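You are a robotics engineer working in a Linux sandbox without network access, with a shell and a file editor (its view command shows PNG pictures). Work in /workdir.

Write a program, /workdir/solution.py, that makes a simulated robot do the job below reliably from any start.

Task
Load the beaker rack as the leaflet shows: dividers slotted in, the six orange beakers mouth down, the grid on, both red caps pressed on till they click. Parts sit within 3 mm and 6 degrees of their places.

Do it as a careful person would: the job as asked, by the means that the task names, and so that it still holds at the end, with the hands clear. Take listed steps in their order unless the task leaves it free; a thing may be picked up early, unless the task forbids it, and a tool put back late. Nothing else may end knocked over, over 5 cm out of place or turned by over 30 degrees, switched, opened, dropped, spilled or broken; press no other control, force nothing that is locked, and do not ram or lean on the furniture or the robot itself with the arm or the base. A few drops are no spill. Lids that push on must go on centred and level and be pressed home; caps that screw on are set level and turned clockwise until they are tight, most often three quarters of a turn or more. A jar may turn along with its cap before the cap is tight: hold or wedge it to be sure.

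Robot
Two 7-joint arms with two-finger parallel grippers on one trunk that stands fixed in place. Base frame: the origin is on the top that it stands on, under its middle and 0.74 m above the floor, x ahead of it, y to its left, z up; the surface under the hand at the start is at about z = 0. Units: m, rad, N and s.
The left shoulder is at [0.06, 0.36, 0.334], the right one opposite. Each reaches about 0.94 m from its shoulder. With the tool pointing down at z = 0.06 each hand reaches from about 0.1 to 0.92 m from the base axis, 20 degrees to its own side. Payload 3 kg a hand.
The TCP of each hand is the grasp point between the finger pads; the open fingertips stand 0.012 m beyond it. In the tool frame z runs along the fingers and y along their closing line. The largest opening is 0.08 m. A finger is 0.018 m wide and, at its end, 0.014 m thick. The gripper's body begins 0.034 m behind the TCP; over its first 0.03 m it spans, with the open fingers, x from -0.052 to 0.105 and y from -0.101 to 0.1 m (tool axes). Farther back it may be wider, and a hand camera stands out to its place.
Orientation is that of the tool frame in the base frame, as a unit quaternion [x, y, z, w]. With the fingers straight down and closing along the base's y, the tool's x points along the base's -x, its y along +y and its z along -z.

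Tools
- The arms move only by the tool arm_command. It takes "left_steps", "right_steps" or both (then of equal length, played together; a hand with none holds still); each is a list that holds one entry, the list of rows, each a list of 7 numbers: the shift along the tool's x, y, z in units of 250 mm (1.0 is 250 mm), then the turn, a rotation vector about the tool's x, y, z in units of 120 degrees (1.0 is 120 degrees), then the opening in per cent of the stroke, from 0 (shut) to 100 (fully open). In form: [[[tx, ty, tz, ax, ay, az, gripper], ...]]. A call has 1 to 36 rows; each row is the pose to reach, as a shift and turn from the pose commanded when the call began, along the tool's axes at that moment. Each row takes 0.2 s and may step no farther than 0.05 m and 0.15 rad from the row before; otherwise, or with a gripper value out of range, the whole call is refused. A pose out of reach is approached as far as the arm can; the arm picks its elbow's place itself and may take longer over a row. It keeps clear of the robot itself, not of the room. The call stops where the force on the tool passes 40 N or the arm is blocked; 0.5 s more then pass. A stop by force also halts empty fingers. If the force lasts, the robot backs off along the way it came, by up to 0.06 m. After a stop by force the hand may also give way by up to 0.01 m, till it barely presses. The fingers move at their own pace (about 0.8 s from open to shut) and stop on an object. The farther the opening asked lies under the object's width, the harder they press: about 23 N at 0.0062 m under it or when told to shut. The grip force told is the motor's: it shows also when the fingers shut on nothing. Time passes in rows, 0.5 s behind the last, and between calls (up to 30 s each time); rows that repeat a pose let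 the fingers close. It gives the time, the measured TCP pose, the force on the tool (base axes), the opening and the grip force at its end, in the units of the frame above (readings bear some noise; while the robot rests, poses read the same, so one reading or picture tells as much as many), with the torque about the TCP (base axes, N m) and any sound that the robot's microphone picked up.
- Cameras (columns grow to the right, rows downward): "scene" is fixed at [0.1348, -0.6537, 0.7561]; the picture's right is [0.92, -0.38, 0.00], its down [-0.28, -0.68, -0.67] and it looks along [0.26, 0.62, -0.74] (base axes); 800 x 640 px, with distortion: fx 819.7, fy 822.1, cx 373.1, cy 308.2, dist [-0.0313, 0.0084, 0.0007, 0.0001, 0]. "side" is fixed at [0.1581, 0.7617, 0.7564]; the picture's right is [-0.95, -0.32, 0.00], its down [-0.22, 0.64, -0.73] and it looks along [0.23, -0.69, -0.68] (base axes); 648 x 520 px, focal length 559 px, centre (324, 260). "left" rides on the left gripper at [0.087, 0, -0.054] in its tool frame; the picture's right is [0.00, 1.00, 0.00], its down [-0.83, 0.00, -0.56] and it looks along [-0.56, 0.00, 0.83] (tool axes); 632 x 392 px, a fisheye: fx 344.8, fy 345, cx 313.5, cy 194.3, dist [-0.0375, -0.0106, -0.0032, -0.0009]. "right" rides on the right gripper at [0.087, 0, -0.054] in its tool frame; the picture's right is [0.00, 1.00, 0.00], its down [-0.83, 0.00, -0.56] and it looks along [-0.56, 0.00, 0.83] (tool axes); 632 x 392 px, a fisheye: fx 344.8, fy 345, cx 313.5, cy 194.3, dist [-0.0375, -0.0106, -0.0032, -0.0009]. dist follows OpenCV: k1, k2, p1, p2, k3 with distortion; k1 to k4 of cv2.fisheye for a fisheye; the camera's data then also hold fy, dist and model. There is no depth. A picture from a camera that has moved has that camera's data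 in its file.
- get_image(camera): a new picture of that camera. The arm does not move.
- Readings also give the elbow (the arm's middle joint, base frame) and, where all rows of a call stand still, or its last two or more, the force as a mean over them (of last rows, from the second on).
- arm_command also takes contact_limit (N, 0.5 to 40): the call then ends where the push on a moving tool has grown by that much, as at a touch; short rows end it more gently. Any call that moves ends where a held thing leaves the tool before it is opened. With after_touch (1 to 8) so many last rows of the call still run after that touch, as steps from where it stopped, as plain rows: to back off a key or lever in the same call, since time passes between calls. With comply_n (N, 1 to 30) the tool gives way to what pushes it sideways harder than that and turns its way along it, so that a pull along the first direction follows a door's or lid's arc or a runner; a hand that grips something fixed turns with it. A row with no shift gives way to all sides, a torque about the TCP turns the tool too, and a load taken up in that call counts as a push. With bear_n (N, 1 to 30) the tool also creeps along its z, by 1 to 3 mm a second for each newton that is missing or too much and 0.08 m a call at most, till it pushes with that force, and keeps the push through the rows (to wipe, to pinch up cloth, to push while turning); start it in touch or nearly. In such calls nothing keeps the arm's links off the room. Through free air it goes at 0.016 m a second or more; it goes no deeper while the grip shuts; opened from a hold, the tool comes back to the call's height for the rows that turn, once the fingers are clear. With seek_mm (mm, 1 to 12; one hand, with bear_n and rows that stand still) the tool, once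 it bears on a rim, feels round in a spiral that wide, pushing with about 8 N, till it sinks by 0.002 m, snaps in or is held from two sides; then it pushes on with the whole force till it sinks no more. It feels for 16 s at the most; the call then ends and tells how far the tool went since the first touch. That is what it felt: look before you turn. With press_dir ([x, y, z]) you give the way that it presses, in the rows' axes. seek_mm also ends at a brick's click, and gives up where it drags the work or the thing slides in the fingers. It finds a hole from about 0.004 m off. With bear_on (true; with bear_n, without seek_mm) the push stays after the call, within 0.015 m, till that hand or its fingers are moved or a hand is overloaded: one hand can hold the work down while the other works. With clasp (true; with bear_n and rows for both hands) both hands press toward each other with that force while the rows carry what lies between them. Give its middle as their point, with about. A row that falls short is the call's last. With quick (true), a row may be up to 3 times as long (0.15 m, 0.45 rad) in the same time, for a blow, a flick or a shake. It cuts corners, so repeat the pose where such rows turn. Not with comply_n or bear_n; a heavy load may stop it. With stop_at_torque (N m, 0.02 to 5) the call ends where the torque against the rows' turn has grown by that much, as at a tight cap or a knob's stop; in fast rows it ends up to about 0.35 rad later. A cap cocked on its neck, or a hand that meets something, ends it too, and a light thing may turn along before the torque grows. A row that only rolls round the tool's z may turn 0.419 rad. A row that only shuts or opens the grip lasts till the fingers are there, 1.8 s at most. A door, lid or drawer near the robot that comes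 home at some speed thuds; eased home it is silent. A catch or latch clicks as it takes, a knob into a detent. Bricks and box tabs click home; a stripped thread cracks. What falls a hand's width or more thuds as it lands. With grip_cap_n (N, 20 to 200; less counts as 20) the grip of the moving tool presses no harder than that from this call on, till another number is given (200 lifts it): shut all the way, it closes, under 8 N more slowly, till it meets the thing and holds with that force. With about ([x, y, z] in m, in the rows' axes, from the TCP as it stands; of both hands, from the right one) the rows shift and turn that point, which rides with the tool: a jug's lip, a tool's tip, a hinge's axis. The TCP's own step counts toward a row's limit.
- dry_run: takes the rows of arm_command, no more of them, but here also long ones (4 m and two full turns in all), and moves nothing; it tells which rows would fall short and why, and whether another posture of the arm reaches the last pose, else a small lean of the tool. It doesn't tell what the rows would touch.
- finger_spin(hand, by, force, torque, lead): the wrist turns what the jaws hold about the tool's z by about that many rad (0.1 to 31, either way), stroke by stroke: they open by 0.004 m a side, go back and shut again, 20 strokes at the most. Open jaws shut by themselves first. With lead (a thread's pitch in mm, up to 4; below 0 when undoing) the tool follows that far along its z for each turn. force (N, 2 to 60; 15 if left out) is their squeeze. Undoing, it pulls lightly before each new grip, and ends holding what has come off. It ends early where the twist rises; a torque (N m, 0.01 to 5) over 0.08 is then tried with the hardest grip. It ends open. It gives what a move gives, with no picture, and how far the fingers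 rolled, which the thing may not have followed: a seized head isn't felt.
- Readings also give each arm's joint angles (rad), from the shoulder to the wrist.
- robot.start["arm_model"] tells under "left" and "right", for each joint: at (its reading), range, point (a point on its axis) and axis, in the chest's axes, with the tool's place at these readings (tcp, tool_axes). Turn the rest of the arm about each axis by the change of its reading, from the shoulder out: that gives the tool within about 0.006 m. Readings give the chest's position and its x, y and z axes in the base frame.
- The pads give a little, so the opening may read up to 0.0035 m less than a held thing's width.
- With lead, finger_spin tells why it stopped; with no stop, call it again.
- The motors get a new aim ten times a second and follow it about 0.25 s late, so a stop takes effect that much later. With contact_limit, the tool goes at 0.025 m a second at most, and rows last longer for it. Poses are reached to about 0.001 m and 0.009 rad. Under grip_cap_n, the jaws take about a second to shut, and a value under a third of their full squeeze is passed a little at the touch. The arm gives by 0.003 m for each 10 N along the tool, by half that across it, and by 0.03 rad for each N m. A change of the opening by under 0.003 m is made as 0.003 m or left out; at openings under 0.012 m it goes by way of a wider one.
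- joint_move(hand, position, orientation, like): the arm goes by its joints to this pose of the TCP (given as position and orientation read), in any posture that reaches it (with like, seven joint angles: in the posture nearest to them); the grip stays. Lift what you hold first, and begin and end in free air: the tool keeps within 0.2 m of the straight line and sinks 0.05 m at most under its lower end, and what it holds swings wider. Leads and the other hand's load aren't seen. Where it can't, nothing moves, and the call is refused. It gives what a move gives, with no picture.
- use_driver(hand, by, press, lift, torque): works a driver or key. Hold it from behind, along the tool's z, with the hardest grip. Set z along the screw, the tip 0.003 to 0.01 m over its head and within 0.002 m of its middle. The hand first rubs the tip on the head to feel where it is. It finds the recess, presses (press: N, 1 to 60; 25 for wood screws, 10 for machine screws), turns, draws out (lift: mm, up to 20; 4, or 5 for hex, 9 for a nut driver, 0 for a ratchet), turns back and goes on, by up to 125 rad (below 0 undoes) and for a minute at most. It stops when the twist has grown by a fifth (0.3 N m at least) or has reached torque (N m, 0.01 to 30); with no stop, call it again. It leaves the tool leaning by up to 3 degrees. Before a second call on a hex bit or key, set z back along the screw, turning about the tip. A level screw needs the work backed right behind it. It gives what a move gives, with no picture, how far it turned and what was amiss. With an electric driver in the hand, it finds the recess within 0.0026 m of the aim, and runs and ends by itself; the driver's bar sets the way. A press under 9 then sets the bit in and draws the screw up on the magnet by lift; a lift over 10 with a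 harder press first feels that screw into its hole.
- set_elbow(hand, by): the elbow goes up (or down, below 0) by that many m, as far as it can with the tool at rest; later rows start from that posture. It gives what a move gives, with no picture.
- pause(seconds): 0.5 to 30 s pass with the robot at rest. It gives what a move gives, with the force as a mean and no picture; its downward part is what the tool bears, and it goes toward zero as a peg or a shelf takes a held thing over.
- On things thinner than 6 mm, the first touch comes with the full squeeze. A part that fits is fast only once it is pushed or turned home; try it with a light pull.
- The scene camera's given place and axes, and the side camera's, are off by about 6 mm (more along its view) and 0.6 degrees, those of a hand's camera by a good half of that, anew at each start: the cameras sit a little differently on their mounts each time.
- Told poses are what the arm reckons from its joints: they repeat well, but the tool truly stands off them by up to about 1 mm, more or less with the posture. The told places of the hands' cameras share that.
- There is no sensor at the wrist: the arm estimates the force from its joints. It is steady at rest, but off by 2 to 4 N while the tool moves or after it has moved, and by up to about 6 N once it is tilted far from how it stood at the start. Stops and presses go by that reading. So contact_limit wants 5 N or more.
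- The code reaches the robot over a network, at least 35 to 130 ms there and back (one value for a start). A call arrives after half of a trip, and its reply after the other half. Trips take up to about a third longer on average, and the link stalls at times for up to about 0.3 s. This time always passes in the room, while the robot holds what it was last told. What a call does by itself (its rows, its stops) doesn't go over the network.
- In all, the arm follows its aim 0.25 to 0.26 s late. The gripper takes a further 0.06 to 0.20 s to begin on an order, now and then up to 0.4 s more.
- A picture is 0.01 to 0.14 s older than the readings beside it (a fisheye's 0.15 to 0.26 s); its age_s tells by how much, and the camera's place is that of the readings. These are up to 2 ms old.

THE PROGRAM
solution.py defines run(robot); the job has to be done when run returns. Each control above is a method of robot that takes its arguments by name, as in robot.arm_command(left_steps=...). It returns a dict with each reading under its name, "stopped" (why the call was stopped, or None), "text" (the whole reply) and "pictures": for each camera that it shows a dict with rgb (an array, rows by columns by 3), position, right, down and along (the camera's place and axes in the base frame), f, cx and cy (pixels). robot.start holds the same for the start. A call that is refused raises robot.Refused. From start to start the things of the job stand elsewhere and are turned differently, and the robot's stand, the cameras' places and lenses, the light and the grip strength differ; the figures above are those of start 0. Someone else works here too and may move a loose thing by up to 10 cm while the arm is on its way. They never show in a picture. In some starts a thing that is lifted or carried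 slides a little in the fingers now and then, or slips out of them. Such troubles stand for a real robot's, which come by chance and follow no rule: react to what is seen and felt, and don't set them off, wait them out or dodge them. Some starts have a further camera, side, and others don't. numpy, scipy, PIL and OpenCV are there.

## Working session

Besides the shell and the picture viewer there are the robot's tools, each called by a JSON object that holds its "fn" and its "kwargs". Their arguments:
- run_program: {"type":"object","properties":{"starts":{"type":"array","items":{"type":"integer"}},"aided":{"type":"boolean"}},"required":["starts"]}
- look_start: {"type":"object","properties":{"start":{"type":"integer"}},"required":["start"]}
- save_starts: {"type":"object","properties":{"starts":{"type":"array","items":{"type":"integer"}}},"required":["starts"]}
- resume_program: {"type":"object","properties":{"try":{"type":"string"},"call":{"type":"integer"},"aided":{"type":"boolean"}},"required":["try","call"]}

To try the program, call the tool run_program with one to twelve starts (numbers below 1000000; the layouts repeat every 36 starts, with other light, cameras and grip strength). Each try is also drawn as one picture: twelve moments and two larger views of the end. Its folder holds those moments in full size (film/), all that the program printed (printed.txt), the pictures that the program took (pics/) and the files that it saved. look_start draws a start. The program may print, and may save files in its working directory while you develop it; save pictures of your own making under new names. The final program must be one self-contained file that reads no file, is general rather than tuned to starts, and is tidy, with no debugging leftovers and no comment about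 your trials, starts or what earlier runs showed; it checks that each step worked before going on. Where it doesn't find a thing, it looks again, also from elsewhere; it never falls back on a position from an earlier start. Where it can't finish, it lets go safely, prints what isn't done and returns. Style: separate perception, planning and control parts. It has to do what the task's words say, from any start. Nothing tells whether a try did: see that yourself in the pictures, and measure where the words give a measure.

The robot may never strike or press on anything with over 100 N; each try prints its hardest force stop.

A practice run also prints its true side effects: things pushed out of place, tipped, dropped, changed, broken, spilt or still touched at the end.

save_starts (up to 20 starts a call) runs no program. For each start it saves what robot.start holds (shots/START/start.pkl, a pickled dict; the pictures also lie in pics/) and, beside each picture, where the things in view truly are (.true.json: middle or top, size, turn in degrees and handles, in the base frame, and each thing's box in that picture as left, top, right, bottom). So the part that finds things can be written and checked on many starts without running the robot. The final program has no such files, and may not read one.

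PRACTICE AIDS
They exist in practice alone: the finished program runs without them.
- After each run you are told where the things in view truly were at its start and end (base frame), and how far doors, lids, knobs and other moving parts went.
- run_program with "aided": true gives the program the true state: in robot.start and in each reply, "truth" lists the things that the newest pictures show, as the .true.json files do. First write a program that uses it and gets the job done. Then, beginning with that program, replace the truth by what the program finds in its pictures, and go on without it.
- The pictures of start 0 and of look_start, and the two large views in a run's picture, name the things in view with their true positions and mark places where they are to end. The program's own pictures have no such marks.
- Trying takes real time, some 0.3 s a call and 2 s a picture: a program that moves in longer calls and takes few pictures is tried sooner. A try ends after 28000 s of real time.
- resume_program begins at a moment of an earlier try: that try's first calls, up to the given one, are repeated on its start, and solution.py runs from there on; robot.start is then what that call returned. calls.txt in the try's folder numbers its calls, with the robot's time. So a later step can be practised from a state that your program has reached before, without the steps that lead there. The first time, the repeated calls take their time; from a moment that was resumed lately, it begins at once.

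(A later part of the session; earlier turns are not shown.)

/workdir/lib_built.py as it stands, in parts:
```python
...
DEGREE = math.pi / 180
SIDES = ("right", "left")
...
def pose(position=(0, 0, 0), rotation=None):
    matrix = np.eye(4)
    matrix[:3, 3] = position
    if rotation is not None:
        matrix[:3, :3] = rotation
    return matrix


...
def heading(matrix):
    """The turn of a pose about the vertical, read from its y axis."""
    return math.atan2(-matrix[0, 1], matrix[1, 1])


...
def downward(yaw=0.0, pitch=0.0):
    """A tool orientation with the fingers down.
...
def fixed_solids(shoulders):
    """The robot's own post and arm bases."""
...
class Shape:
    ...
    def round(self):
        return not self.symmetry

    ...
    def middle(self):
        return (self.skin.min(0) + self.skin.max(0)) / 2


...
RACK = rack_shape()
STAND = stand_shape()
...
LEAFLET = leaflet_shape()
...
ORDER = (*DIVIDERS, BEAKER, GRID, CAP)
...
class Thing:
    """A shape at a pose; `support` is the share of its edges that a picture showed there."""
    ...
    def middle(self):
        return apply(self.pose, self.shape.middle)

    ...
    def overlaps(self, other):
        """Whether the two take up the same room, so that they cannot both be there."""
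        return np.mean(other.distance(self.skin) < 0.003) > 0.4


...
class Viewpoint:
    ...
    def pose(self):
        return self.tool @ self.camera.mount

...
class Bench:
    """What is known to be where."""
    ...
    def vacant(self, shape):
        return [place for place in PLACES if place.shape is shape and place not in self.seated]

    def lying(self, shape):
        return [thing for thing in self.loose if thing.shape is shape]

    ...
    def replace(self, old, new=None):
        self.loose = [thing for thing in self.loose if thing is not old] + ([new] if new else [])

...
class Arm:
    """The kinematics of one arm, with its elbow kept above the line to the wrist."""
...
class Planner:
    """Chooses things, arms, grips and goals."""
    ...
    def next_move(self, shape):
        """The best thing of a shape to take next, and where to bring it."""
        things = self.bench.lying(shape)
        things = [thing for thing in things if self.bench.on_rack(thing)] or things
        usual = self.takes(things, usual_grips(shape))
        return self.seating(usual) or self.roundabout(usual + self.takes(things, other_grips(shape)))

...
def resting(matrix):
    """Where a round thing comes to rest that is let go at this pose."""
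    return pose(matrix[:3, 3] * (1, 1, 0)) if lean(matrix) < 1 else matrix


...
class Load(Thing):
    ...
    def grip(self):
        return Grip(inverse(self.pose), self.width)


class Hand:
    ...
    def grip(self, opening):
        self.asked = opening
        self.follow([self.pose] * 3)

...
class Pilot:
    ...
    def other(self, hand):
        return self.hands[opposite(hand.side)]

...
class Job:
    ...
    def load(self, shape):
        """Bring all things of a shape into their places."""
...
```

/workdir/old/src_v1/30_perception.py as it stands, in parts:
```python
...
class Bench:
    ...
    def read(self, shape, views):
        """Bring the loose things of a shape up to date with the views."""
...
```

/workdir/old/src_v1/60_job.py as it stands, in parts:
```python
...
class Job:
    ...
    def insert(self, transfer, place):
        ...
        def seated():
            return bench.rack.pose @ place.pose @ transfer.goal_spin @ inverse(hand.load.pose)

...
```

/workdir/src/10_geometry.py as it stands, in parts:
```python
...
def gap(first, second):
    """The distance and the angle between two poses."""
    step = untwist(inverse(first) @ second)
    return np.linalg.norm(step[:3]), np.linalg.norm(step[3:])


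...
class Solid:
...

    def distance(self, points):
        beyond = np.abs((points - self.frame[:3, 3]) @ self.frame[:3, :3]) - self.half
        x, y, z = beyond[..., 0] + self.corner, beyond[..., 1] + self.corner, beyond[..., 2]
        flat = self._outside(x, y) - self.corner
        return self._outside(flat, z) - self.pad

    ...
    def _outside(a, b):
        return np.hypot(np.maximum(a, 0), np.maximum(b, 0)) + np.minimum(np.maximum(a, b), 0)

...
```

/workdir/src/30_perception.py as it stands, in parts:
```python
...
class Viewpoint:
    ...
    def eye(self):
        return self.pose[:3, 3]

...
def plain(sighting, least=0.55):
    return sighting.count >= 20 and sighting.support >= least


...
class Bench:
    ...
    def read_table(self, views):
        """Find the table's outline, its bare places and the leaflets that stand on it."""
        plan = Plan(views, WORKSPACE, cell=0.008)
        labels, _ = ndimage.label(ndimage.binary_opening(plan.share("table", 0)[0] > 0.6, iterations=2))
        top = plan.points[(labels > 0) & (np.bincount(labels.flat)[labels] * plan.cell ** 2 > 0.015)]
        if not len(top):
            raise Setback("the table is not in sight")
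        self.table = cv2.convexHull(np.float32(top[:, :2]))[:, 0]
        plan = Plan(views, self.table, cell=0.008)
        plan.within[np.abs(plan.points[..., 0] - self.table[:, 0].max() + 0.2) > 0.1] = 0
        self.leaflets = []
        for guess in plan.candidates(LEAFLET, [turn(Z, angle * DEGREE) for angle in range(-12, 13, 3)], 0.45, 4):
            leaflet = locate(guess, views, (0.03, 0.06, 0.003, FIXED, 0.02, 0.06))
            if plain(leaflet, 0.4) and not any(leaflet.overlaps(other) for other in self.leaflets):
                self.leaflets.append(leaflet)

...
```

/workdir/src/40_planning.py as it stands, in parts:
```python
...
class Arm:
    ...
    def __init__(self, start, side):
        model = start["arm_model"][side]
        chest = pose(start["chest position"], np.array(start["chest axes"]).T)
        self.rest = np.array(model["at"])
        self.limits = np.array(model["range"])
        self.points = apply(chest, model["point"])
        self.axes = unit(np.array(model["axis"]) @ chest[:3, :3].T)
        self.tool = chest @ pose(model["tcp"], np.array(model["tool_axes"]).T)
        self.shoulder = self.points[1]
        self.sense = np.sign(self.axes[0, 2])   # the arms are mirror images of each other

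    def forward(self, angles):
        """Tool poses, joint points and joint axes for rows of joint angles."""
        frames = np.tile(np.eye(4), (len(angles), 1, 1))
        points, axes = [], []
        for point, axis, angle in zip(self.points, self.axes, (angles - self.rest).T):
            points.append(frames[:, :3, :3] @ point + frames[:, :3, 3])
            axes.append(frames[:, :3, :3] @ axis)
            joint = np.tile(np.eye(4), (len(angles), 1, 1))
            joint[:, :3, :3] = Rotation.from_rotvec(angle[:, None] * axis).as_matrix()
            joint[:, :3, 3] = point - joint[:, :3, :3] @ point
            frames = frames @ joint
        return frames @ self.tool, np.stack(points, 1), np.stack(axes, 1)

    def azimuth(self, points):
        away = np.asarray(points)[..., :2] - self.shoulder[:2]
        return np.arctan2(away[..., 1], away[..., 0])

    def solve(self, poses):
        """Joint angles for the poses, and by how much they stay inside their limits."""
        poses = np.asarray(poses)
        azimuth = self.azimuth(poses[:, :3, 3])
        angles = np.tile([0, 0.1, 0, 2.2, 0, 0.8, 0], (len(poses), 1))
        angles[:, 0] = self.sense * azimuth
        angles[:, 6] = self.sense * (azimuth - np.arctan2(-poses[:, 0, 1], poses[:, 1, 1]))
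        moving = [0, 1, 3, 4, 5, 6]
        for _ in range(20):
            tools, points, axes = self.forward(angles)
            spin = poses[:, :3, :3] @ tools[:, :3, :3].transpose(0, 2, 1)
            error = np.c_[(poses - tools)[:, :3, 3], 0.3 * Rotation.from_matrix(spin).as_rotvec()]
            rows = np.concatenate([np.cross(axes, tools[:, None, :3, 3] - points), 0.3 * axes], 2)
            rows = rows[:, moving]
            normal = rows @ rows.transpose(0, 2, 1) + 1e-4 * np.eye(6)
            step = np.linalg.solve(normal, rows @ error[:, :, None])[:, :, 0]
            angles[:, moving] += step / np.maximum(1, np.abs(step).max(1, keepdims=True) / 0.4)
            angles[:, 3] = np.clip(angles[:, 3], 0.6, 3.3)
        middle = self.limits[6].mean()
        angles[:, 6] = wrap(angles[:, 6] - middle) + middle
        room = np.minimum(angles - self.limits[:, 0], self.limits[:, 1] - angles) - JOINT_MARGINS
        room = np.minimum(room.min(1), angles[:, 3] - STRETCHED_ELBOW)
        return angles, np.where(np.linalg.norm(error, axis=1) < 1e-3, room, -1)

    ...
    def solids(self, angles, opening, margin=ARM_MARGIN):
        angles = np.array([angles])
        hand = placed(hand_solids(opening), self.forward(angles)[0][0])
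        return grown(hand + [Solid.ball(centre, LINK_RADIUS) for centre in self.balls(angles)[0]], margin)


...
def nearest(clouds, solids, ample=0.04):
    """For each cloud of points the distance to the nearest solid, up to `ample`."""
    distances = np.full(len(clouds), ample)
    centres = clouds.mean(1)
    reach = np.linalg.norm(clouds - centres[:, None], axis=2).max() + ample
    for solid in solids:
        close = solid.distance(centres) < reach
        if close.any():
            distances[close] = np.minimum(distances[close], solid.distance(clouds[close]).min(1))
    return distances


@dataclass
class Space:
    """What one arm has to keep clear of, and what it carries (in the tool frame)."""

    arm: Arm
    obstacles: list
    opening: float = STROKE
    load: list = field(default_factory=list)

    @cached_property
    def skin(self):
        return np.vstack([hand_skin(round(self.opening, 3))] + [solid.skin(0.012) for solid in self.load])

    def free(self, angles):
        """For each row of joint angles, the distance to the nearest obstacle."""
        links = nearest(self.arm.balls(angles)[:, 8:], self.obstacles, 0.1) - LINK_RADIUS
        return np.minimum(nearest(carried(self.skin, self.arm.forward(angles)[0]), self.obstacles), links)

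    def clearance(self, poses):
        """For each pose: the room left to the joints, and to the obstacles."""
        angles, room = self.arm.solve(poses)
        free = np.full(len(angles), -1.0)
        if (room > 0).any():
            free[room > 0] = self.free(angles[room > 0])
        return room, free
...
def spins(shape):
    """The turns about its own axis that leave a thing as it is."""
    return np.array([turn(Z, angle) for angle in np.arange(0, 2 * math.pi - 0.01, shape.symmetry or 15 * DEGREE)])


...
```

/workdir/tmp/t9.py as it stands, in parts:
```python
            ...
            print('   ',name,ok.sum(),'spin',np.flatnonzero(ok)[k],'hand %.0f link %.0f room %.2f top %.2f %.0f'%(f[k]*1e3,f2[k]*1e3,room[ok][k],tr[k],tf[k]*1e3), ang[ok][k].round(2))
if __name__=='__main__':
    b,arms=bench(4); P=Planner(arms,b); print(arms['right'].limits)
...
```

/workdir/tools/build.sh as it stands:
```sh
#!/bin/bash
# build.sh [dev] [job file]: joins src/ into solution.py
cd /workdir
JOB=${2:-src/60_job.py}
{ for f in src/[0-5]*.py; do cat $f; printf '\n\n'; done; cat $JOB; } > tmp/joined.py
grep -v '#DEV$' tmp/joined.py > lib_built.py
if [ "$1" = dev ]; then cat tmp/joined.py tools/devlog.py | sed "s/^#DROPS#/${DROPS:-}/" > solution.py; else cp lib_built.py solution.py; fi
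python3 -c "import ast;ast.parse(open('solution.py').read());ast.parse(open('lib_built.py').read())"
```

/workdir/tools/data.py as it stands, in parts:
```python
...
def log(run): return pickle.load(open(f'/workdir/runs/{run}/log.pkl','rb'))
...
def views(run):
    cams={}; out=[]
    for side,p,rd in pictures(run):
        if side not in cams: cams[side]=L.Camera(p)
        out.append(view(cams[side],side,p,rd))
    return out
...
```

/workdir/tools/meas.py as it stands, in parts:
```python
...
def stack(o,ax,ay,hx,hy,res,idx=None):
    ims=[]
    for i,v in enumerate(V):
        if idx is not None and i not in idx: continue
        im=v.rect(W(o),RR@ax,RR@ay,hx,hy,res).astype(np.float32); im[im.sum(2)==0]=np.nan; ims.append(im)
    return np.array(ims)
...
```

{"fn": "run_program", "kwargs": {"starts": [24,25,26,27,28,29,30,31,32,33,34,35], "aided": true}}

```text
start 24: the program ran to its end; ended at 93 s after 55 calls; force stops 0; side effects: none; picture: runs/018_start24/film.png
truly, at the start (base frame, m): 
truly, at the end (base frame, m): 
[0, 0, 0, 0, 0] 2

start 25: the program ran to its end; ended at 93 s after 54 calls; force stops 0; side effects: none; picture: runs/018_start25/film.png
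truly, at the start (base frame, m): 
truly, at the end (base frame, m): 
[0, 0, 0, 0, 0] 2

start 26: the program ran to its end; ended at 91 s after 54 calls; force stops 0; side effects: none; picture: runs/018_start26/film.png
truly, at the start (base frame, m): 
truly, at the end (base frame, m): 
[0, 0, 0, 0, 0] 3

start 27: the program ran to its end; ended at 93 s after 54 calls; force stops 0; side effects: none; picture: runs/018_start27/film.png
truly, at the start (base frame, m): small blue beaker rack middle [0.228, -0.017, 0.057], turned -127.0 degrees; long divider middle [0.335, 0.178, 0.036], turned 0.0 degrees; short divider middle [0.335, 0.23, 0.036], turned 0.0 degrees; short divider middle [0.335, 0.282, 0.036], turned 0.0 degrees; orange beaker middle [0.175, -0.241, 0.04], turned -27.0 degrees; orange beaker middle [0.265, -0.248, 0.04], turned 22.0 degrees; orange beaker middle [0.352, -0.216, 0.04], turned 7.0 degrees; orange beaker middle [0.36, -0.341, 0.04], turned 7.0 degrees; orange beaker middle [0.479, -0.174, 0.04], turned -29.0 degrees; orange beaker middle [0.504, -0.331, 0.04], turned -8.0 degrees; hold-down grid middle [0.482, 0.033, 0.014], turned -88.0 degrees; red locking cap middle [0.529, 0.238, 0.01], turned 97.0 degrees; red locking cap middle [0.35, 0.362, 0.01], turned -176.0 degrees; beaker rack leaflet middle [0.66, -0.041, 0.133], turned -89.0 degrees; steel rinse arm middle [0.36, 0.465, 0.007], turned 0.0 degrees; knurled brass nozzle middle [0.479, 0.545, 0.02], turned 0.0 degrees
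truly, at the end (base frame, m): small blue beaker rack middle [0.228, -0.017, 0.057], turned -127.0 degrees; long divider middle [0.335, 0.178, 0.036], turned 0.0 degrees; short divider middle [0.335, 0.23, 0.036], turned 0.0 degrees; short divider middle [0.335, 0.282, 0.036], turned 0.0 degrees; orange beaker middle [0.175, -0.241, 0.04], turned -27.0 degrees; orange beaker middle [0.265, -0.248, 0.04], turned 22.0 degrees; orange beaker middle [0.352, -0.216, 0.04], turned 7.0 degrees; orange beaker middle [0.36, -0.341, 0.04], turned 7.0 degrees; orange beaker middle [0.479, -0.174, 0.04], turned -29.0 degrees; orange beaker middle [0.504, -0.331, 0.04], turned -8.0 degrees; hold-down grid middle [0.482, 0.033, 0.014], turned -88.0 degrees; red locking cap middle [0.529, 0.238, 0.01], turned 97.0 degrees; red locking cap middle [0.35, 0.362, 0.01], turned -176.0 degrees; spacer sleeve middle [0.315, 0.545, 0.015], turned 0.0 degrees; black thumb nut middle [0.373, 0.545, 0.009], turned 0.0 degrees; knurled brass nozzle middle [0.431, 0.545, 0.02], turned 0.0 degrees
[0, 0, 0, 0, 0] 2

start 28: the program ran to its end; ended at 88 s after 53 calls; force stops 0; side effects: none; picture: runs/018_start28/film.png
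truly, at the start (base frame, m): 
truly, at the end (base frame, m): 
[0, 0, 0, 0, 0] 2

start 29: the program ran to its end; ended at 93 s after 54 calls; force stops 0; side effects: none; picture: runs/018_start29/film.png
truly, at the start (base frame, m): 
truly, at the end (base frame, m): 
[0, 0, 0, 0, 1] 2

start 30: the program ran to its end; ended at 265 s after 129 calls; force stops 0; side effects: none; picture: runs/018_start30/film.png
truly, at the start (base frame, m): 
truly, at the end (base frame, m): 
[0, 0, 0, 0, 0] 2

start 31: the program ran to its end; ended at 93 s after 54 calls; force stops 0; side effects: none; picture: runs/018_start31/film.png
truly, at the start (base frame, m): 
truly, at the end (base frame, m): 
[0, 0, 0, 0, 0] 2

start 32: the program ran to its end; ended at 92 s after 56 calls; force stops 0; side effects: none; picture: runs/018_start32/film.png
truly, at the start (base frame, m): 
truly, at the end (base frame, m): 
[0, 0, 0, 0, 0] 2

start 33: the program ran to its end; ended at 91 s after 54 calls; force stops 0; side effects: none; picture: runs/018_start33/film.png
truly, at the start (base frame, m): 
truly, at the end (base frame, m): 
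[0, 0, 0, 0, 0] 2

start 34: the program ran to its end; ended at 92 s after 56 calls; force stops 0; side effects: none; picture: runs/018_start34/film.png
truly, at the start (base frame, m): 
truly, at the end (base frame, m): 
[1, 0, 0, 0, 0] 2

start 35: the program ran to its end; ended at 93 s after 55 calls; force stops 0; side effects: none; picture: runs/018_start35/film.png
truly, at the start (base frame, m): small blue beaker rack middle [0.2, -0.004, 0.056], turned 56.0 degrees; long divider middle [0.335, 0.178, 0.036], turned 0.0 degrees; short divider middle [0.335, 0.23, 0.036], turned 0.0 degrees; short divider middle [0.335, 0.282, 0.036], turned 0.0 degrees; orange beaker middle [0.266, -0.212, 0.04], turned 3.0 degrees; orange beaker middle [0.132, -0.229, 0.04], turned -23.0 degrees; orange beaker middle [0.349, -0.216, 0.04], turned -4.0 degrees; orange beaker middle [0.332, -0.342, 0.04], turned -27.0 degrees; orange beaker middle [0.486, -0.215, 0.04], turned 30.0 degrees; orange beaker middle [0.466, -0.326, 0.04], turned -29.0 degrees; hold-down grid middle [0.475, -0.02, 0.014], turned -90.0 degrees; red locking cap middle [0.233, 0.288, 0.01], turned -3.0 degrees; red locking cap middle [0.45, 0.302, 0.01], turned -73.0 degrees; beaker rack leaflet middle [0.648, -0.101, 0.133], turned -92.0 degrees; knurled brass nozzle middle [0.479, 0.545, 0.02], turned 0.0 degrees
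truly, at the end (base frame, m): small blue beaker rack middle [0.2, -0.004, 0.056], turned 56.0 degrees; long divider middle [0.335, 0.178, 0.036], turned 0.0 degrees; short divider middle [0.335, 0.23, 0.036], turned 0.0 degrees; short divider middle [0.335, 0.282, 0.036], turned 0.0 degrees; orange beaker middle [0.266, -0.212, 0.04], turned 3.0 degrees; orange beaker middle [0.132, -0.229, 0.04], turned -23.0 degrees; orange beaker middle [0.349, -0.216, 0.04], turned -4.0 degrees; orange beaker middle [0.332, -0.342, 0.04], turned -27.0 degrees; orange beaker middle [0.486, -0.215, 0.04], turned 30.0 degrees; orange beaker middle [0.466, -0.326, 0.04], turned -29.0 degrees; hold-down grid middle [0.475, -0.02, 0.014], turned -90.0 degrees; red locking cap middle [0.233, 0.288, 0.01], turned -3.0 degrees; red locking cap middle [0.45, 0.302, 0.01], turned -73.0 degrees; spacer sleeve middle [0.315, 0.545, 0.015], turned 0.0 degrees; black thumb nut middle [0.373, 0.545, 0.009], turned 0.0 degrees; knurled brass nozzle middle [0.431, 0.545, 0.02], turned 0.0 degrees
[0, 0, 0, 0, 0] 2
```

```bash
cd /workdir; for s in 29 30 34; do echo == $s; cut -c1-900 runs/018_start$s/notes.txt; done; cat > tools/benches.py <<'EOF'
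"""Benches of the 36 layouts from the survey runs."""
from data import *
from lib_built import *
np.set_printoptions(precision=3,suppress=True,linewidth=200)
SHAPES={s.name:s for s in (RACK,STAND,LEAFLET,*ORDER)}
def folder(s): return f'{16+s//12:03d}_start{s}'
def bench(s):
    d=pickle.load(open(f'/workdir/runs/{folder(s)}/bench.pkl','rb')); st=log(folder(s))[0][2]
    arms={k:Arm(st,k) for k in SIDES}
    b=Bench(fixed_solids([a.shoulder for a in arms.values()])); b.table=d['table']; b.bare=d['bare']; b.unknown_height=0
    for n,p,sup in d['things']:
        t=Thing(SHAPES[n],p,sup)
        if t.shape is RACK: b.rack=t
        elif t.shape is STAND: b.stand=t
        elif t.shape is LEAFLET: b.leaflets.append(t)
        else: b.loose.append(t)
    return b,arms
def survey_views(s):
    d=pickle.load(open(f'/workdir/runs/{folder(s)}/bench.pkl','rb')); V=views(folder(s))
    for v in V: v.camera.mount=d['mounts'][v.side]
    return V
EOF
python3 - <<'EOF'
import sys; sys.path.insert(0,'tools')
from benches import *
for s in range(36):
    b,a=bench(s)
    print(s,'rack',b.rack.pose[:2,3],round(np.degrees(heading(b.rack.pose))),'min',' '.join('%.2f'%min([t.support for t in b.lying(sh)] or [0]) for sh in ORDER),'L',' '.join('(%.2f %.2f %.0f %.2f)'%(*l.pose[:2,3],np.degrees(heading(l.pose)),l.support) for l in b.leaflets))
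EOF
```

```text
== 29
#35 cal left rack(0.2390 0.0562 0.0031 y134.7 l0.0 s0.00) [2.2 -2.0 -2.9 -0.0 0.2 -0.0] 6
#54 cal right rack(0.2392 0.0561 0.0028 y134.6 l0.0 s0.00) [-1.3 -0.5 -3.8 0.0 0.1 -0.2] 6
#54 survey rack(0.2392 0.0561 0.0028 y134.6 l0.0 s0.00) divider stand(0.3351 0.2791 -0.0021 y-180.0 l0.6 s0.78) short divider(0.3356 0.3328 0.0052 y-179.9 l0.2 s0.87) long divider(0.3359 0.2303 0.0061 y180.0 l2.2 s0.85) short divider(0.3359 0.2804 0.0044 y-180.0 l0.0 s0.85) beaker(0.4650 -0.1648 -0.0003 y-0.0 l0.1 s0.98) beaker(0.2674 -0.1689 -0.0006 y0.0 l0.2 s0.97) beaker(0.3528 -0.1862 -0.0007 y-0.0 l0.2 s0.95) beaker(0.4921 -0.2656 -0.0008 y-0.0 l0.1 s0.93) beaker(0.2148 -0.2655 -0.0007 y-0.0 l0.1 s0.91) beaker(0.3266 -0.2706 -0.0010 y-0.0 l0.2 s0.88) grid(0.4657 0.0621 0.0011 y88.9 l0.3 s1.00) cap(0.4988 0.3151 0.0002 y0.0 l0.2 s0.96) 264 2
== 30
#48 cal left rack(0.3074 -0.0551 0.0030 y90.1 l0.1 s0.00) [-0.1 1.3 -8.3 -0.2 0.2 0.1] 10
#49 REFUSED it found no way there; nothing moved
#49 SETBACK joint_move was refused: it found no way there; nothing moved [234.4 -71.8 154.7]
#97 cal left rack(0.3075 -0.0551 0.0029 y90.0 l0.1 s0.00) [0.2 1.3 -8.2 -0.2 0.2 0.1] 10
#129 cal right rack(0.3073 -0.0548 0.0033 y90.1 l0.1 s0.00) [-0.4 0.1 2.5 0.2 0.0 0.0] 10
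#129 survey rack(0.3073 -0.0548 0.0033 y90.1 l0.1 s0.00) divider stand(0.3353 0.2300 -0.0010 y180.0 l1.8 s0.73) short divider(0.3343 0.2330 0.0083 y-179.8 l3.0 s0.95) short divider(0.3342 0.2827 0.0069 y-179.8 l1.0 s0.79) long divider(0.3341 0.1794 0.0082 y180.0 l1.6 s0.79) beaker(0.2653 -0.3327 -0.0012 y-0.0 l0.0 s0.99) beaker(0.4549 -0.2216 -0.0003 y0.0 l0.2 s0.97) beaker(0.2170 -0.2255 -0.0012 y-0.0 l0.2 s0.97) beaker(0.3508 -0.3280 -0.0009 y-0.0 l0.0 s0.91) beaker(0.4580 -0.3110 -0.0009 y-0.0 l0.2 s0.91) beaker(0.3515 -0.2195 -0.0013 y-0.0 l0.1 s0.81) grid(0.4859 -0.0423 0.0013 y95.1 l0.1 s1.00) cap(0.4532 0.3094 0.0013 y0.0 l0.3 s1.00) cap(0.2378 0.2532 0.0005 y-0.0 l0.2 s0.99) 294 2
== 34
#37 cal left rack(0.2642 -0.2316 0.0027 y77.1 l0.1 s0.00) [1.7 -1.5 10.1 -0.0 0.2 -0.4] 6
#56 cal right rack(0.2649 -0.2319 0.0021 y76.8 l0.2 s0.00) [2.4 0.4 4.1 -0.0 0.1 -0.0] 6
#56 survey rack(0.2649 -0.2319 0.0021 y76.8 l0.2 s0.00) divider stand(0.3349 0.0301 -0.0034 y0.2 l0.7 s0.64) short divider(0.3355 0.0301 0.0072 y-0.1 l0.4 s0.89) short divider(0.3363 0.0822 0.0070 y-0.1 l0.5 s0.82) beaker(0.2763 -0.4689 -0.0019 y0.0 l0.2 s1.00) beaker(0.3530 -0.5525 -0.0020 y-0.0 l0.3 s1.00) beaker(0.3741 -0.4319 -0.0008 y-0.0 l0.2 s1.00) beaker(0.5446 -0.4887 -0.0018 y0.0 l0.2 s1.00) beaker(0.1899 -0.4246 -0.0009 y-0.0 l0.3 s0.96) beaker(0.1490 -0.5160 -0.0008 y0.0 l0.2 s0.93) grid(0.4748 -0.2198 0.0001 y88.5 l0.2 s1.00) cap(0.5413 0.1203 -0.0016 y-0.0 l0.1 s0.95) cap(0.4705 0.0551 -0.0011 y-0.0 l0.1 s0.89) 248 2
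0 rack [0.223 0.068] 137 min 0.88 0.83 0.92 1.00 0.79 L (0.56 0.82 0 1.00) (0.56 0.01 2 0.90) (0.56 -0.20 2 0.47)
1 rack [ 0.325 -0.219] 90 min 0.75 0.75 0.65 0.74 0.91 L (0.56 0.73 -1 0.73) (0.54 -0.22 -3 0.73)
2 rack [ 0.208 -0.069] 4 min 0.76 0.78 0.87 0.99 0.99 L (0.56 0.77 0 1.00) (0.56 -0.05 1 0.89)
3 rack [0.177 0.03 ] 108 min 0.91 0.81 0.88 0.99 1.00 L (0.51 0.82 0 1.00) (0.49 0.08 2 0.87)
4 rack [ 0.208 -0.164] 2 min 0.82 0.81 0.85 1.00 0.95 L (0.56 0.67 0 1.00) (0.56 -0.10 1 0.97) (0.56 -0.28 1 0.53)
5 rack [0.192 0.047] 12 min 0.81 0.83 0.92 1.00 0.99 L (0.56 0.77 -0 1.00) (0.55 -0.02 -2 0.84)
6 rack [ 0.255 -0.011] 20 min 0.89 0.84 0.95 1.00 1.00 L (0.56 0.82 0 1.00) (0.55 -0.01 -0 0.88)
7 rack [ 0.236 -0.039] 21 min 0.84 0.79 0.90 1.00 0.96 L (0.56 0.77 0 1.00) (0.54 -0.09 3 0.88)
8 rack [ 0.205 -0.011] 162 min 0.76 0.77 0.92 0.99 0.94 L (0.56 0.77 -0 1.00) (0.57 0.02 1 0.85)
9 rack [0.251 0.001] 33 min 0.84 0.82 0.91 0.99 1.00 L (0.56 0.77 -0 1.00) (0.55 -0.03 -3 0.91)
10 rack [ 0.226 -0.125] 126 min 0.78 0.85 0.94 1.00 0.72 L (0.56 0.67 -0 1.00) (0.54 -0.12 -0 1.00)
11 rack [ 0.275 -0.123] 13 min 0.80 0.82 0.85 1.00 1.00 L (0.56 0.71 -0 1.00) (0.55 -0.06 2 0.86) (0.56 -0.29 2 0.41)
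12 rack [ 0.312 -0.07 ] 90 min 0.79 0.85 0.86 0.97 0.96 L (0.56 0.72 -0 1.00) (0.55 -0.09 1 0.85) (0.55 -0.27 1 0.52)
13 rack [ 0.23 -0.02] 84 min 0.78 0.79 0.91 1.00 1.00 L (0.56 0.77 -0 1.00) (0.56 -0.09 2 0.85)
14 rack [ 0.235 -0.023] 13 min 0.77 0.83 0.67 0.94 0.95 L (0.56 0.77 -1 1.00) (0.55 0.17 -2 0.79)
15 rack [0.272 0.009] 124 min 0.90 0.86 0.91 1.00 0.97 L (0.56 0.82 -0 1.00) (0.54 -0.01 0 0.87)
16 rack [ 0.218 -0.181] 10 min 0.84 0.83 0.87 1.00 0.99 L (0.56 0.67 -0 1.00) (0.56 -0.12 -1 0.96)
17 rack [0.248 0.011] 7 min 0.90 0.81 0.93 1.00 0.97 L (0.56 0.82 -0 1.00) (0.55 0.03 -2 0.87)
18 rack [ 0.264 -0.04 ] 105 min 0.80 0.84 0.89 1.00 0.97 L (0.56 0.77 0 1.00) (0.56 -0.05 -0 0.87)
19 rack [0.263 0.011] 35 min 0.84 0.84 0.94 1.00 0.95 L (0.56 0.83 -0 1.00) (0.56 -0.03 -1 0.89)
20 rack [ 0.277 -0.035] 54 min 0.73 0.84 0.93 1.00 0.97 L (0.56 0.77 -0 1.00) (0.55 -0.05 3 0.86)
21 rack [ 0.274 -0.053] 12 min 0.81 0.91 0.90 0.99 0.95 L (0.56 0.72 -0 1.00) (0.55 -0.09 4 0.85)
22 rack [0.187 0.076] 98 min 0.90 0.79 0.96 1.00 0.74 L (0.56 0.81 -0 0.96) (0.55 0.03 -3 0.87)
23 rack [ 0.319 -0.119] 90 min 0.80 0.82 0.71 0.98 0.98 L (0.56 0.67 0 1.00) (0.55 -0.22 0 0.88)
24 rack [ 0.222 -0.017] 86 min 0.88 0.79 0.92 0.99 0.83 L (0.56 0.77 -0 1.00) (0.55 -0.03 -1 0.88)
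25 rack [0.213 0.015] 137 min 0.78 0.77 0.85 1.00 1.00 L (0.56 0.77 -0 1.00) (0.55 0.01 0 0.88)
26 rack [0.216 0.008] 100 min 0.81 0.78 0.91 0.99 0.91 L (0.56 0.77 0 1.00) (0.55 -0.03 1 0.85) (0.55 0.16 1 0.42)
27 rack [ 0.228 -0.017] 53 min 0.76 0.81 0.93 1.00 0.78 L (0.56 0.77 0 1.00) (0.56 -0.04 1 0.84)
28 rack [ 0.184 -0.024] 103 min 0.88 0.79 0.93 1.00 0.99 L (0.56 0.77 -0 1.00) (0.56 -0.08 -1 0.89)
29 rack [0.239 0.056] 135 min 0.85 0.85 0.88 1.00 0.96 L (0.56 0.82 0 1.00) (0.55 0.07 0 0.85)
30 rack [ 0.307 -0.055] 90 min 0.79 0.79 0.81 1.00 0.99 L (0.56 0.77 0 1.00) (0.56 0.02 -1 0.84)
31 rack [ 0.274 -0.052] 5 min 0.82 0.76 0.92 1.00 0.99 L (0.56 0.77 -0 1.00) (0.56 -0.03 0 0.88)
32 rack [ 0.229 -0.199] 106 min 0.88 0.85 0.88 0.99 1.00 L (0.56 0.72 0 0.72) (0.56 -0.27 1 0.85)
33 rack [ 0.262 -0.031] 64 min 0.69 0.80 0.93 1.00 0.81 L (0.56 0.75 0 0.94) (0.56 -0.03 1 0.87)
34 rack [ 0.265 -0.232] 77 min 0.00 0.82 0.93 1.00 0.89 L (0.56 0.71 0 0.79) (0.56 -0.23 1 0.89)
35 rack [ 0.201 -0.004] 56 min 0.73 0.80 0.94 0.99 1.00 L (0.56 0.77 0 1.00) (0.55 -0.10 -2 0.94)
```

```bash
cd /workdir; cat > tools/plan.py <<'EOF'
"""Plans whole jobs offline on the surveyed benches."""
import os,time
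from benches import *
import lib_built as L
if os.environ.get('PARK'):
    az=float(os.environ['PARK'])*DEGREE
    L.parking=lambda arm:(lambda sg:pose((arm.shoulder[0]+0.4*math.cos(az),arm.shoulder[1]+sg*0.4*math.sin(az),0.34))@downward(az*sg))(np.sign(arm.shoulder[1]))
def plan(s):
    b,arms=bench(s); t1=time.time(); out=[]; P=Planner(arms,b)
    for shape in ORDER:
        while b.vacant(shape) and len(out)<18:
            t=P.next_move(shape) if b.lying(shape) else None
            if t is None: out.append('NONE '+shape.name+str([x.middle[:2] for x in b.lying(shape)])); b.seated.update({p:p.pose for p in b.vacant(shape)}); b.loose=[x for x in b.loose if x.shape is not shape]; break
            g=t.take.grip.tool; out.append('%s%s%.0f %.1f'%(t.take.side[0].upper(),shape.name[0],np.degrees(np.arcsin(g[2,0])),t.mark))
            b.replace(t.take.thing)
            if t.place: b.seated[t.place]=t.place.pose
            else: out[-1]+=' RELAY%s'%t.take.thing.middle[:2]; b.loose.append(Thing(shape,resting(t.goal)))
    print(s,'|'.join(out),'%.0fs'%(time.time()-t1),flush=True)
if __name__=='__main__':
    for s in sys.argv[1:]: plan(int(s))
EOF
tools/build.sh dev; timeout 300 python3 -m cProfile -s cumtime tools/plan.py 6 | head -40
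```

```text
6 Rl12 6.1|Ls24 5.1|Ls24 5.1|Rb46 3.3|Lb12 5.3|Lb-0 5.8|Lb-0 5.8|Rb-0 5.9|Rb-0 5.8|Lg12 6.1|Rc12 4.6|Lc12 4.8 101s
         27727848 function calls (27710114 primitive calls) in 102.257 seconds

   Ordered by: cumulative time

   ncalls  tottime  percall  cumtime  percall filename:lineno(function)
    539/1    0.009    0.000  102.303  102.303 {built-in method builtins.exec}
        1    0.000    0.000  102.303  102.303 plan.py:1(<module>)
        1    0.001    0.001  101.412  101.412 plan.py:8(plan)
       12    0.000    0.000  101.384    8.449 lib_built.py:1460(next_move)
      115    0.506    0.004  101.269    0.881 lib_built.py:1472(rate)
    12681    5.054    0.000   64.327    0.005 lib_built.py:1188(nearest)
       12    0.009    0.001   54.751    4.563 lib_built.py:1508(takes)
   718155   23.011    0.000   52.789    0.000 lib_built.py:153(distance)
     2248    0.074    0.000   49.218    0.022 lib_built.py:1218(clearance)
       12    0.002    0.000   46.584    3.882 lib_built.py:1536(seating)
       29    0.014    0.000   46.560    1.606 lib_built.py:1518(moves)
     2365    5.208    0.002   31.794    0.013 lib_built.py:1130(solve)
  1436310   29.778    0.000   29.778    0.000 lib_built.py:159(_outside)
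     2237    0.117    0.000   21.037    0.009 lib_built.py:1213(free)
    51778    9.229    0.000   14.927    0.000 lib_built.py:1113(forward)
  1021103    5.170    0.000    5.170    0.000 {method 'reduce' of 'numpy.ufunc' objects}
   416589    1.802    0.000    3.292    0.000 _shape_base_impl.py:1211(tile)
    47534    1.180    0.000    3.103    0.000 numeric.py:1556(cross)
    47300    2.383    0.000    2.882    0.000 _linalg.py:1689(svd)
    24884    0.968    0.000    2.841    0.000 _linalg.py:2623(norm)
    47301    1.200    0.000    2.260    0.000 numeric.py:2373(isclose)
    15410    0.032    0.000    1.941    0.000 {method 'mean' of 'numpy.ndarray' objects}
    15410    0.184    0.000    1.910    0.000 _methods.py:117(_mean)
       72    0.005    0.000    1.894    0.026 __init__.py:1(<module>)
   142602    0.491    0.000    1.711    0.000 numeric.py:1482(moveaxis)
    10324    1.439    0.000    1.456    0.000 lib_built.py:82(carried)
   510820    1.015    0.000    1.388    0.000 _twodim_base_impl.py:176(eye)
   592690    0.308    0.000    1.254    0.000 {method 'any' of 'numpy.ndarray' objects}
    47300    0.740    0.000    1.253    0.000 _linalg.py:382(solve)
   108829    0.965    0.000    1.112    0.000 shape_base.py:380(stack)
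   285624    0.652    0.000    1.007    0.000 numeric.py:1420(normalize_axis_tuple)
   592690    0.172    0.000    0.946    0.000 _methods.py:57(_any)
   189204    0.340    0.000    0.931    0.000 fromnumeric.py:89(_wrapreduction_any_all)
    47738    0.684    0.000    0.902    0.000 _index_tricks_impl.py:344(__getitem__)
```

```bash
cd /workdir; python3 - <<'EOF'
p='src/10_geometry.py'; s=open(p).read()
s=s.replace("        return np.hypot(np.maximum(a, 0), np.maximum(b, 0)) + np.minimum(np.maximum(a, b), 0)",
"        return np.sqrt(np.maximum(a, 0) ** 2 + np.maximum(b, 0) ** 2) + np.minimum(np.maximum(a, b), 0)")
s=s.replace('''    def distance(self, points):
        beyond =''','''    @cached_property
    def bounds(self):
        """The lowest and the highest coordinates of the solid."""
        reach = np.abs(self.frame[:3, :3]) @ self.half + self.pad
        return self.frame[:3, 3] - reach, self.frame[:3, 3] + reach

    def distance(self, points):
        beyond =''')
open(p,'w').write(s)
p='src/40_planning.py'; s=open(p).read()
old=s[s.index("    distances = np.full(len(clouds), ample)"):s.index("@dataclass\nclass Space")]
new='''    points = np.ascontiguousarray(clouds.reshape(-1, 3).T)
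    distances = np.full(points.shape[1], ample)
    bounds = np.array([solid.bounds for solid in solids]) + [[-ample], [ample]]
    for k in np.flatnonzero(((bounds[:, 0] < points.max(1)) & (bounds[:, 1] > points.min(1))).all(1)):
        close = np.flatnonzero(((points > bounds[k, 0, :, None]) & (points < bounds[k, 1, :, None])).all(0))
        if len(close):
            distances[close] = np.minimum(distances[close], solids[k].distance(points[:, close].T))
    return distances.reshape(len(clouds), -1).min(1)


'''
s=s.replace(old,new)
old=s[s.index("        frames = np.tile(np.eye(4), (len(angles), 1, 1))\n        points, axes = [], []"):s.index("    def azimuth")]
new='''        turns = (angles - self.rest).T[..., None, None]
        joints = np.eye(4) + np.sin(turns) * self.spins + (1 - np.cos(turns)) * (self.spins @ self.spins)
        frames = np.stack(list(itertools.accumulate(joints, np.matmul)), 1)
        points, axes = ((frames[..., :3, :3] @ vectors[..., None])[..., 0] for vectors in (self.points, self.axes))
        return frames[:, -1] @ self.tool, points + frames[..., :3, 3], axes

'''
s=s.replace(old,new)
s=s.replace('''        self.shoulder = self.points[1]
''','''        self.spins = np.zeros((7, 1, 4, 4))     # how each joint's turn moves a point
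        self.spins[:, 0, :3, :3] = np.cross(np.eye(3), self.axes[:, None])
        self.spins[:, 0, :3, 3] = np.cross(self.points, self.axes)
        self.shoulder = self.points[1]
''')
s=s.replace('''            spin = poses[:, :3, :3] @ tools[:, :3, :3].transpose(0, 2, 1)
            error = np.c_[(poses - tools)[:, :3, 3], 0.3 * Rotation.from_matrix(spin).as_rotvec()]
''','''            spin = np.cross(tools[:, :3, :3], poses[:, :3, :3], axis=1).sum(2) / 2
            error = np.c_[(poses - tools)[:, :3, 3], 0.3 * spin]
            if np.abs(error).max() < 1e-6:
                break
''')
s=s.replace("        return angles, np.where(np.linalg.norm(error, axis=1) < 1e-3, room, -1)","        return angles, np.where(np.abs(tools - poses).max((1, 2)) < 1e-3, room, -1)")
open(p,'w').write(s)
p='src/30_perception.py'; s=open(p).read()
s=s.replace("if plain(leaflet, 0.4) and not any(leaflet.overlaps(other) for other in self.leaflets):","if plain(leaflet, 0.4) and all(gap(leaflet.pose, other.pose)[0] > 0.35 for other in self.leaflets):")
open(p,'w').write(s)
EOF
tools/build.sh dev; timeout 300 python3 -m cProfile -s tottime tools/plan.py 6 | head -22
```

```text
6 Rl12 6.1|Ls24 5.1|Ls24 5.1|Rb46 3.3|Lb12 5.3|Lb-0 5.8|Lb-0 5.8|Rb-0 5.9|Rb-0 5.8|Lg12 6.1|Rc12 4.6|Lc12 4.8 16s
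         7749558 function calls (7731823 primitive calls) in 16.414 seconds

   Ordered by: internal time

   ncalls  tottime  percall  cumtime  percall filename:lineno(function)
    12476    1.728    0.000    5.274    0.000 lib_built.py:1194(nearest)
    10153    1.387    0.000    1.394    0.000 lib_built.py:82(carried)
    23252    1.275    0.000    2.142    0.000 lib_built.py:1122(forward)
     2331    1.238    0.001    6.821    0.003 lib_built.py:1134(solve)
    78850    0.868    0.000    0.868    0.000 lib_built.py:165(_outside)
    35681    0.856    0.000    2.205    0.000 numeric.py:1556(cross)
    39425    0.831    0.000    1.699    0.000 lib_built.py:159(distance)
   199906    0.594    0.000    0.594    0.000 {method 'reduce' of 'numpy.ufunc' objects}
    69756    0.483    0.000    0.483    0.000 lib_built.py:1127(<genexpr>)
   214506    0.455    0.000    0.715    0.000 numeric.py:1420(normalize_axis_tuple)
   109054    0.436    0.000    0.436    0.000 {built-in method numpy.array}
    16601    0.360    0.000    0.576    0.000 _linalg.py:382(solve)
   107043    0.326    0.000    1.182    0.000 numeric.py:1482(moveaxis)
      115    0.302    0.003   15.551    0.135 lib_built.py:1478(rate)
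    28478    0.296    0.000    0.337    0.000 shape_base.py:380(stack)
    19280    0.255    0.000    0.342    0.000 _index_tricks_impl.py:344(__getitem__)
```

```bash
cd /workdir; export OMP_NUM_THREADS=1 OPENBLAS_NUM_THREADS=1; (timeout 570 python3 tools/plan.py $(seq 0 2 35) > tmp/o1 2>&1 &) ; timeout 570 python3 tools/plan.py $(seq 1 2 35) > tmp/o2 2>&1; sleep 20; cat tmp/o1 tmp/o2 | sort -n | sed 's/ [4-6]\.[0-9]//g'
```

```text
0 Rl12|Rs-12|Ls24|Lb-36 3.6|Lb-12|Rb-0|Rb12|Lb-0|Lb-0|Rg-0|Lc36 3.2|Lc-0 13s
1 Rl24|Ls-12|Rs-12|Rb46 2.5|Rb-36 3.3|Rb46 3.7|Rb-24|Rb-0|Rb-0|Lg-0|Lc12|Lc-0 10s
2 Ll12|Ls12|Ls24|Rb46 3.3|Lb-24|Lb-0|Lb-0|Lb-0|Rb-0|Lg-0|Lc36 3.3|Lc-0 13s
3 Rl12|Rs-12|Rs-12|Lb-0|Rb-0|Rb-0|Lb-0|Lb-0|Rb60 RELAY[ 0.188 -0.284]|Lb12|Rg-0|Rc12|Lc-0 13s
4 Ll12|Ls-12|Ls-12|Rb36|Rb-0|Lb12|Lb-0|Rb60 RELAY[ 0.193 -0.406]|Lb-12|NONE beaker[array([ 0.198, -0.308])]|Lg-0|Lc24 3.9|Lc12 22s
5 Rl12|Ls24|Ls-12|Lb12|Lb-0|Rb-0|Lb-0|Rb-0|Rb60 RELAY[ 0.152 -0.237]|Rb12|Rg-0|Rc24|Lc-12 13s
6 Rl12|Ls24|Ls24|Rb46 3.3|Lb12|Lb-0|Lb-0|Rb-0|Rb-0|Lg12|Rc12|Lc12 10s
7 Rl12|Ls24|Ls-12|Rb36 3.5|Lb-12|Lb-0|Rb-0|Lb-0|Rb-0|Lg12|Lc36 3.5|Lc-0 13s
8 Rl12|Ls24|Rs-12|Rb46 3.3|Lb-12|Lb-0|Rb-0|Lb-0|Rb-0|Lg-0|Rc24|Rc-0 11s
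9 Rl24|Ls24|Ls-12|Lb12|Lb-0|Lb-0|Rb-0|Rb-0|Rb60 RELAY[ 0.155 -0.244]|Lb-0|Lg-0|Lc12|Lc-0 11s
10 Ll12|Ls-12|Ls-12|Rb46 3.0|Rb46 3.7|Rb24|Lb-12|Lb12|Rb-0|Lg-0|Lc24|Lc-0 9s
11 Ll12|Ls-12|Ls-12|Lb36 3.8|Rb24|Lb-12|Lb-0|Rb-0|Lb-45 RELAY[ 0.194 -0.274]|Lb-0|Lg12|Lc12|Rc-0 11s
12 Ll12|Ls-12|Ls-12|Rb46 3.8|Lb-12|Lb-12|Lb-0|Rb-0|Rb-0|Rg12|Rc-0|Lc-0 10s
13 Rl12|Ls24|Ls-12|Lb-24|Lb12|Rb-0|Lb-0|Lb-0|Rb-0|Lg-0|Lc24|Lc-0 10s
14 Rl12|Ls24|Ls24|Lb-36 3.2|Lb-12|Lb12|Lb-0|Rb-0|Lb-0|Lg-0|Lc24|Rc15 3.8 RELAY[0.191 0.13 ]|Rc24 12s
15 Rl12|Ls24|Ls24|Lb12|Lb-0|Rb-0|Lb-0|Lb-0|Rb60 RELAY[ 0.199 -0.291]|Lb-0|Lg-0|Lc24|Lc-0 10s
16 Ll12|Ls-12|Ls-12|Rb46 2.7|Lb-36 3.6|Rb-24|Rb-0|Lb12|Lb-0|Lg-12|Lc24|Lc-0 11s
17 Rl12|Ls24|Ls24|Lb-12|Lb-0|Rb-0|Rb-0|Lb-0|Lb-0|Lg12|Rc12|Lc-0 13s
18 Rl12|Ls24|Ls-12|Rb46 3.4|Lb-0|Lb-0|Rb-0|Lb-0|Rb-0|Lg-0|Lc-0|Lc12 12s
19 Rl12|Ls24|Ls24|Lb-36 3.4|Lb-12|Lb-0|Lb-0|Lb-0|Rb-0|Lg-0|Lc12|Lc-0 12s
20 Rl12|Ls24|Ls-12|Rb46 3.4|Lb-24|Lb-0|Lb-0|Rb-0|Rb-0|Lg12|Lc-0|Lc-0 13s
21 Ll12|Ls24|Ls-12|Lb-24|Rb24|Lb-0|Rb-0|Rb-0|Rb60 RELAY[ 0.183 -0.276]|Lb-0|Rg12|Rc12|Lc12 13s
22 Rl12|Rs-12|Ls24|Lb-24|Rb12|Rb24|Rb-0|Lb-0|Rb-0|Rg-0|Lc-12|NONE cap[array([0.2  , 0.286])] 13s
23 Rl24|Rs-12|Ls-12|Lb36|Rb36|Lb-12|Rb-0|Lb-0|Rb-0|Rg12|Lc-0|Lc-0 12s
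24 Rl12|Ls24|Ls-12|Lb24|Lb-0|Lb-0|Lb-0|Rb-0|Lb-45 RELAY[ 0.159 -0.247]|Lb-0|Lg-0|Lc-0|Rc-0 13s
25 Rl12|Ls24|Ls-12|Rb46 2.7|Lb12|Lb-12|Lb-0|Rb-0|Rb-0|Rg-0|Rc24 3.8|Lc-0 14s
26 Rl12|Ls24|Ls-12|Lb-12|Lb-12|Rb-0|Lb-0|Lb-0|Rb-0|Rg-0|Lc12|Rc-0 14s
27 Rl12|Ls24|Ls-12|Lb-36 3.9|Lb-0|Lb-0|Rb-0|Lb-0|Rb-0|Lg-0|Lc24 3.9|Lc12 14s
28 Rl12|Ls24|Ls-12|Rb46 3.1|Lb-24|Lb12|Rb-0|Lb-0|Lb-0|Lg-0|Rc-0|Lc-0 13s
29 Rl12|Rs-12|Ls24|Lb-24|Lb-0|Rb-0|Lb-0|Lb-0|Rb-0|Rg-0|Lc-0|NONE cap[] 13s
30 Rl12|Ls24|Ls-12|Lb36|Lb-12|Lb-0|Rb-0|Rb-0|Lb-0|Lg-0|Rc36 3.7|Lc-0 12s
31 Rl12|Ls24|Ls-12|Lb-36 3.7|Lb-12|Lb-0|Lb-0|Rb-0|Rb-0|Lg-0|Rc-24 3.8|Lc-0 13s
32 Ll12|Ls-12|Ls-12|Rb46 2.6|Rb46 3.5|Rb-36|Rb36|Rb24|Rb12|Lg-0|Lc46 3.3|Lc-0 10s
33 Ll12|Ls24|Ls-12|Rb46 2.8|Lb-0|Lb-0|Lb-0|Rb-0|Rb-0|Lg-0|Lc-0|Lc12 14s
34 NONE long divider[]|Ls-12|Ls-12|Rb46 3.5|Rb46 3.9|Rb24|Rb-12|Rb-0|NONE beaker[array([ 0.19 , -0.424])]|Lg-12|Lc36 3.0|Lc-0 16s
35 Rl12|Ls24|Ls-12|Lb12|Lb-0|Lb-0|Rb-0|Rb-0|Lb-45 RELAY[ 0.133 -0.229]|Lb-0|Lg-0|Lc36 2.7|Lc12 15s
```

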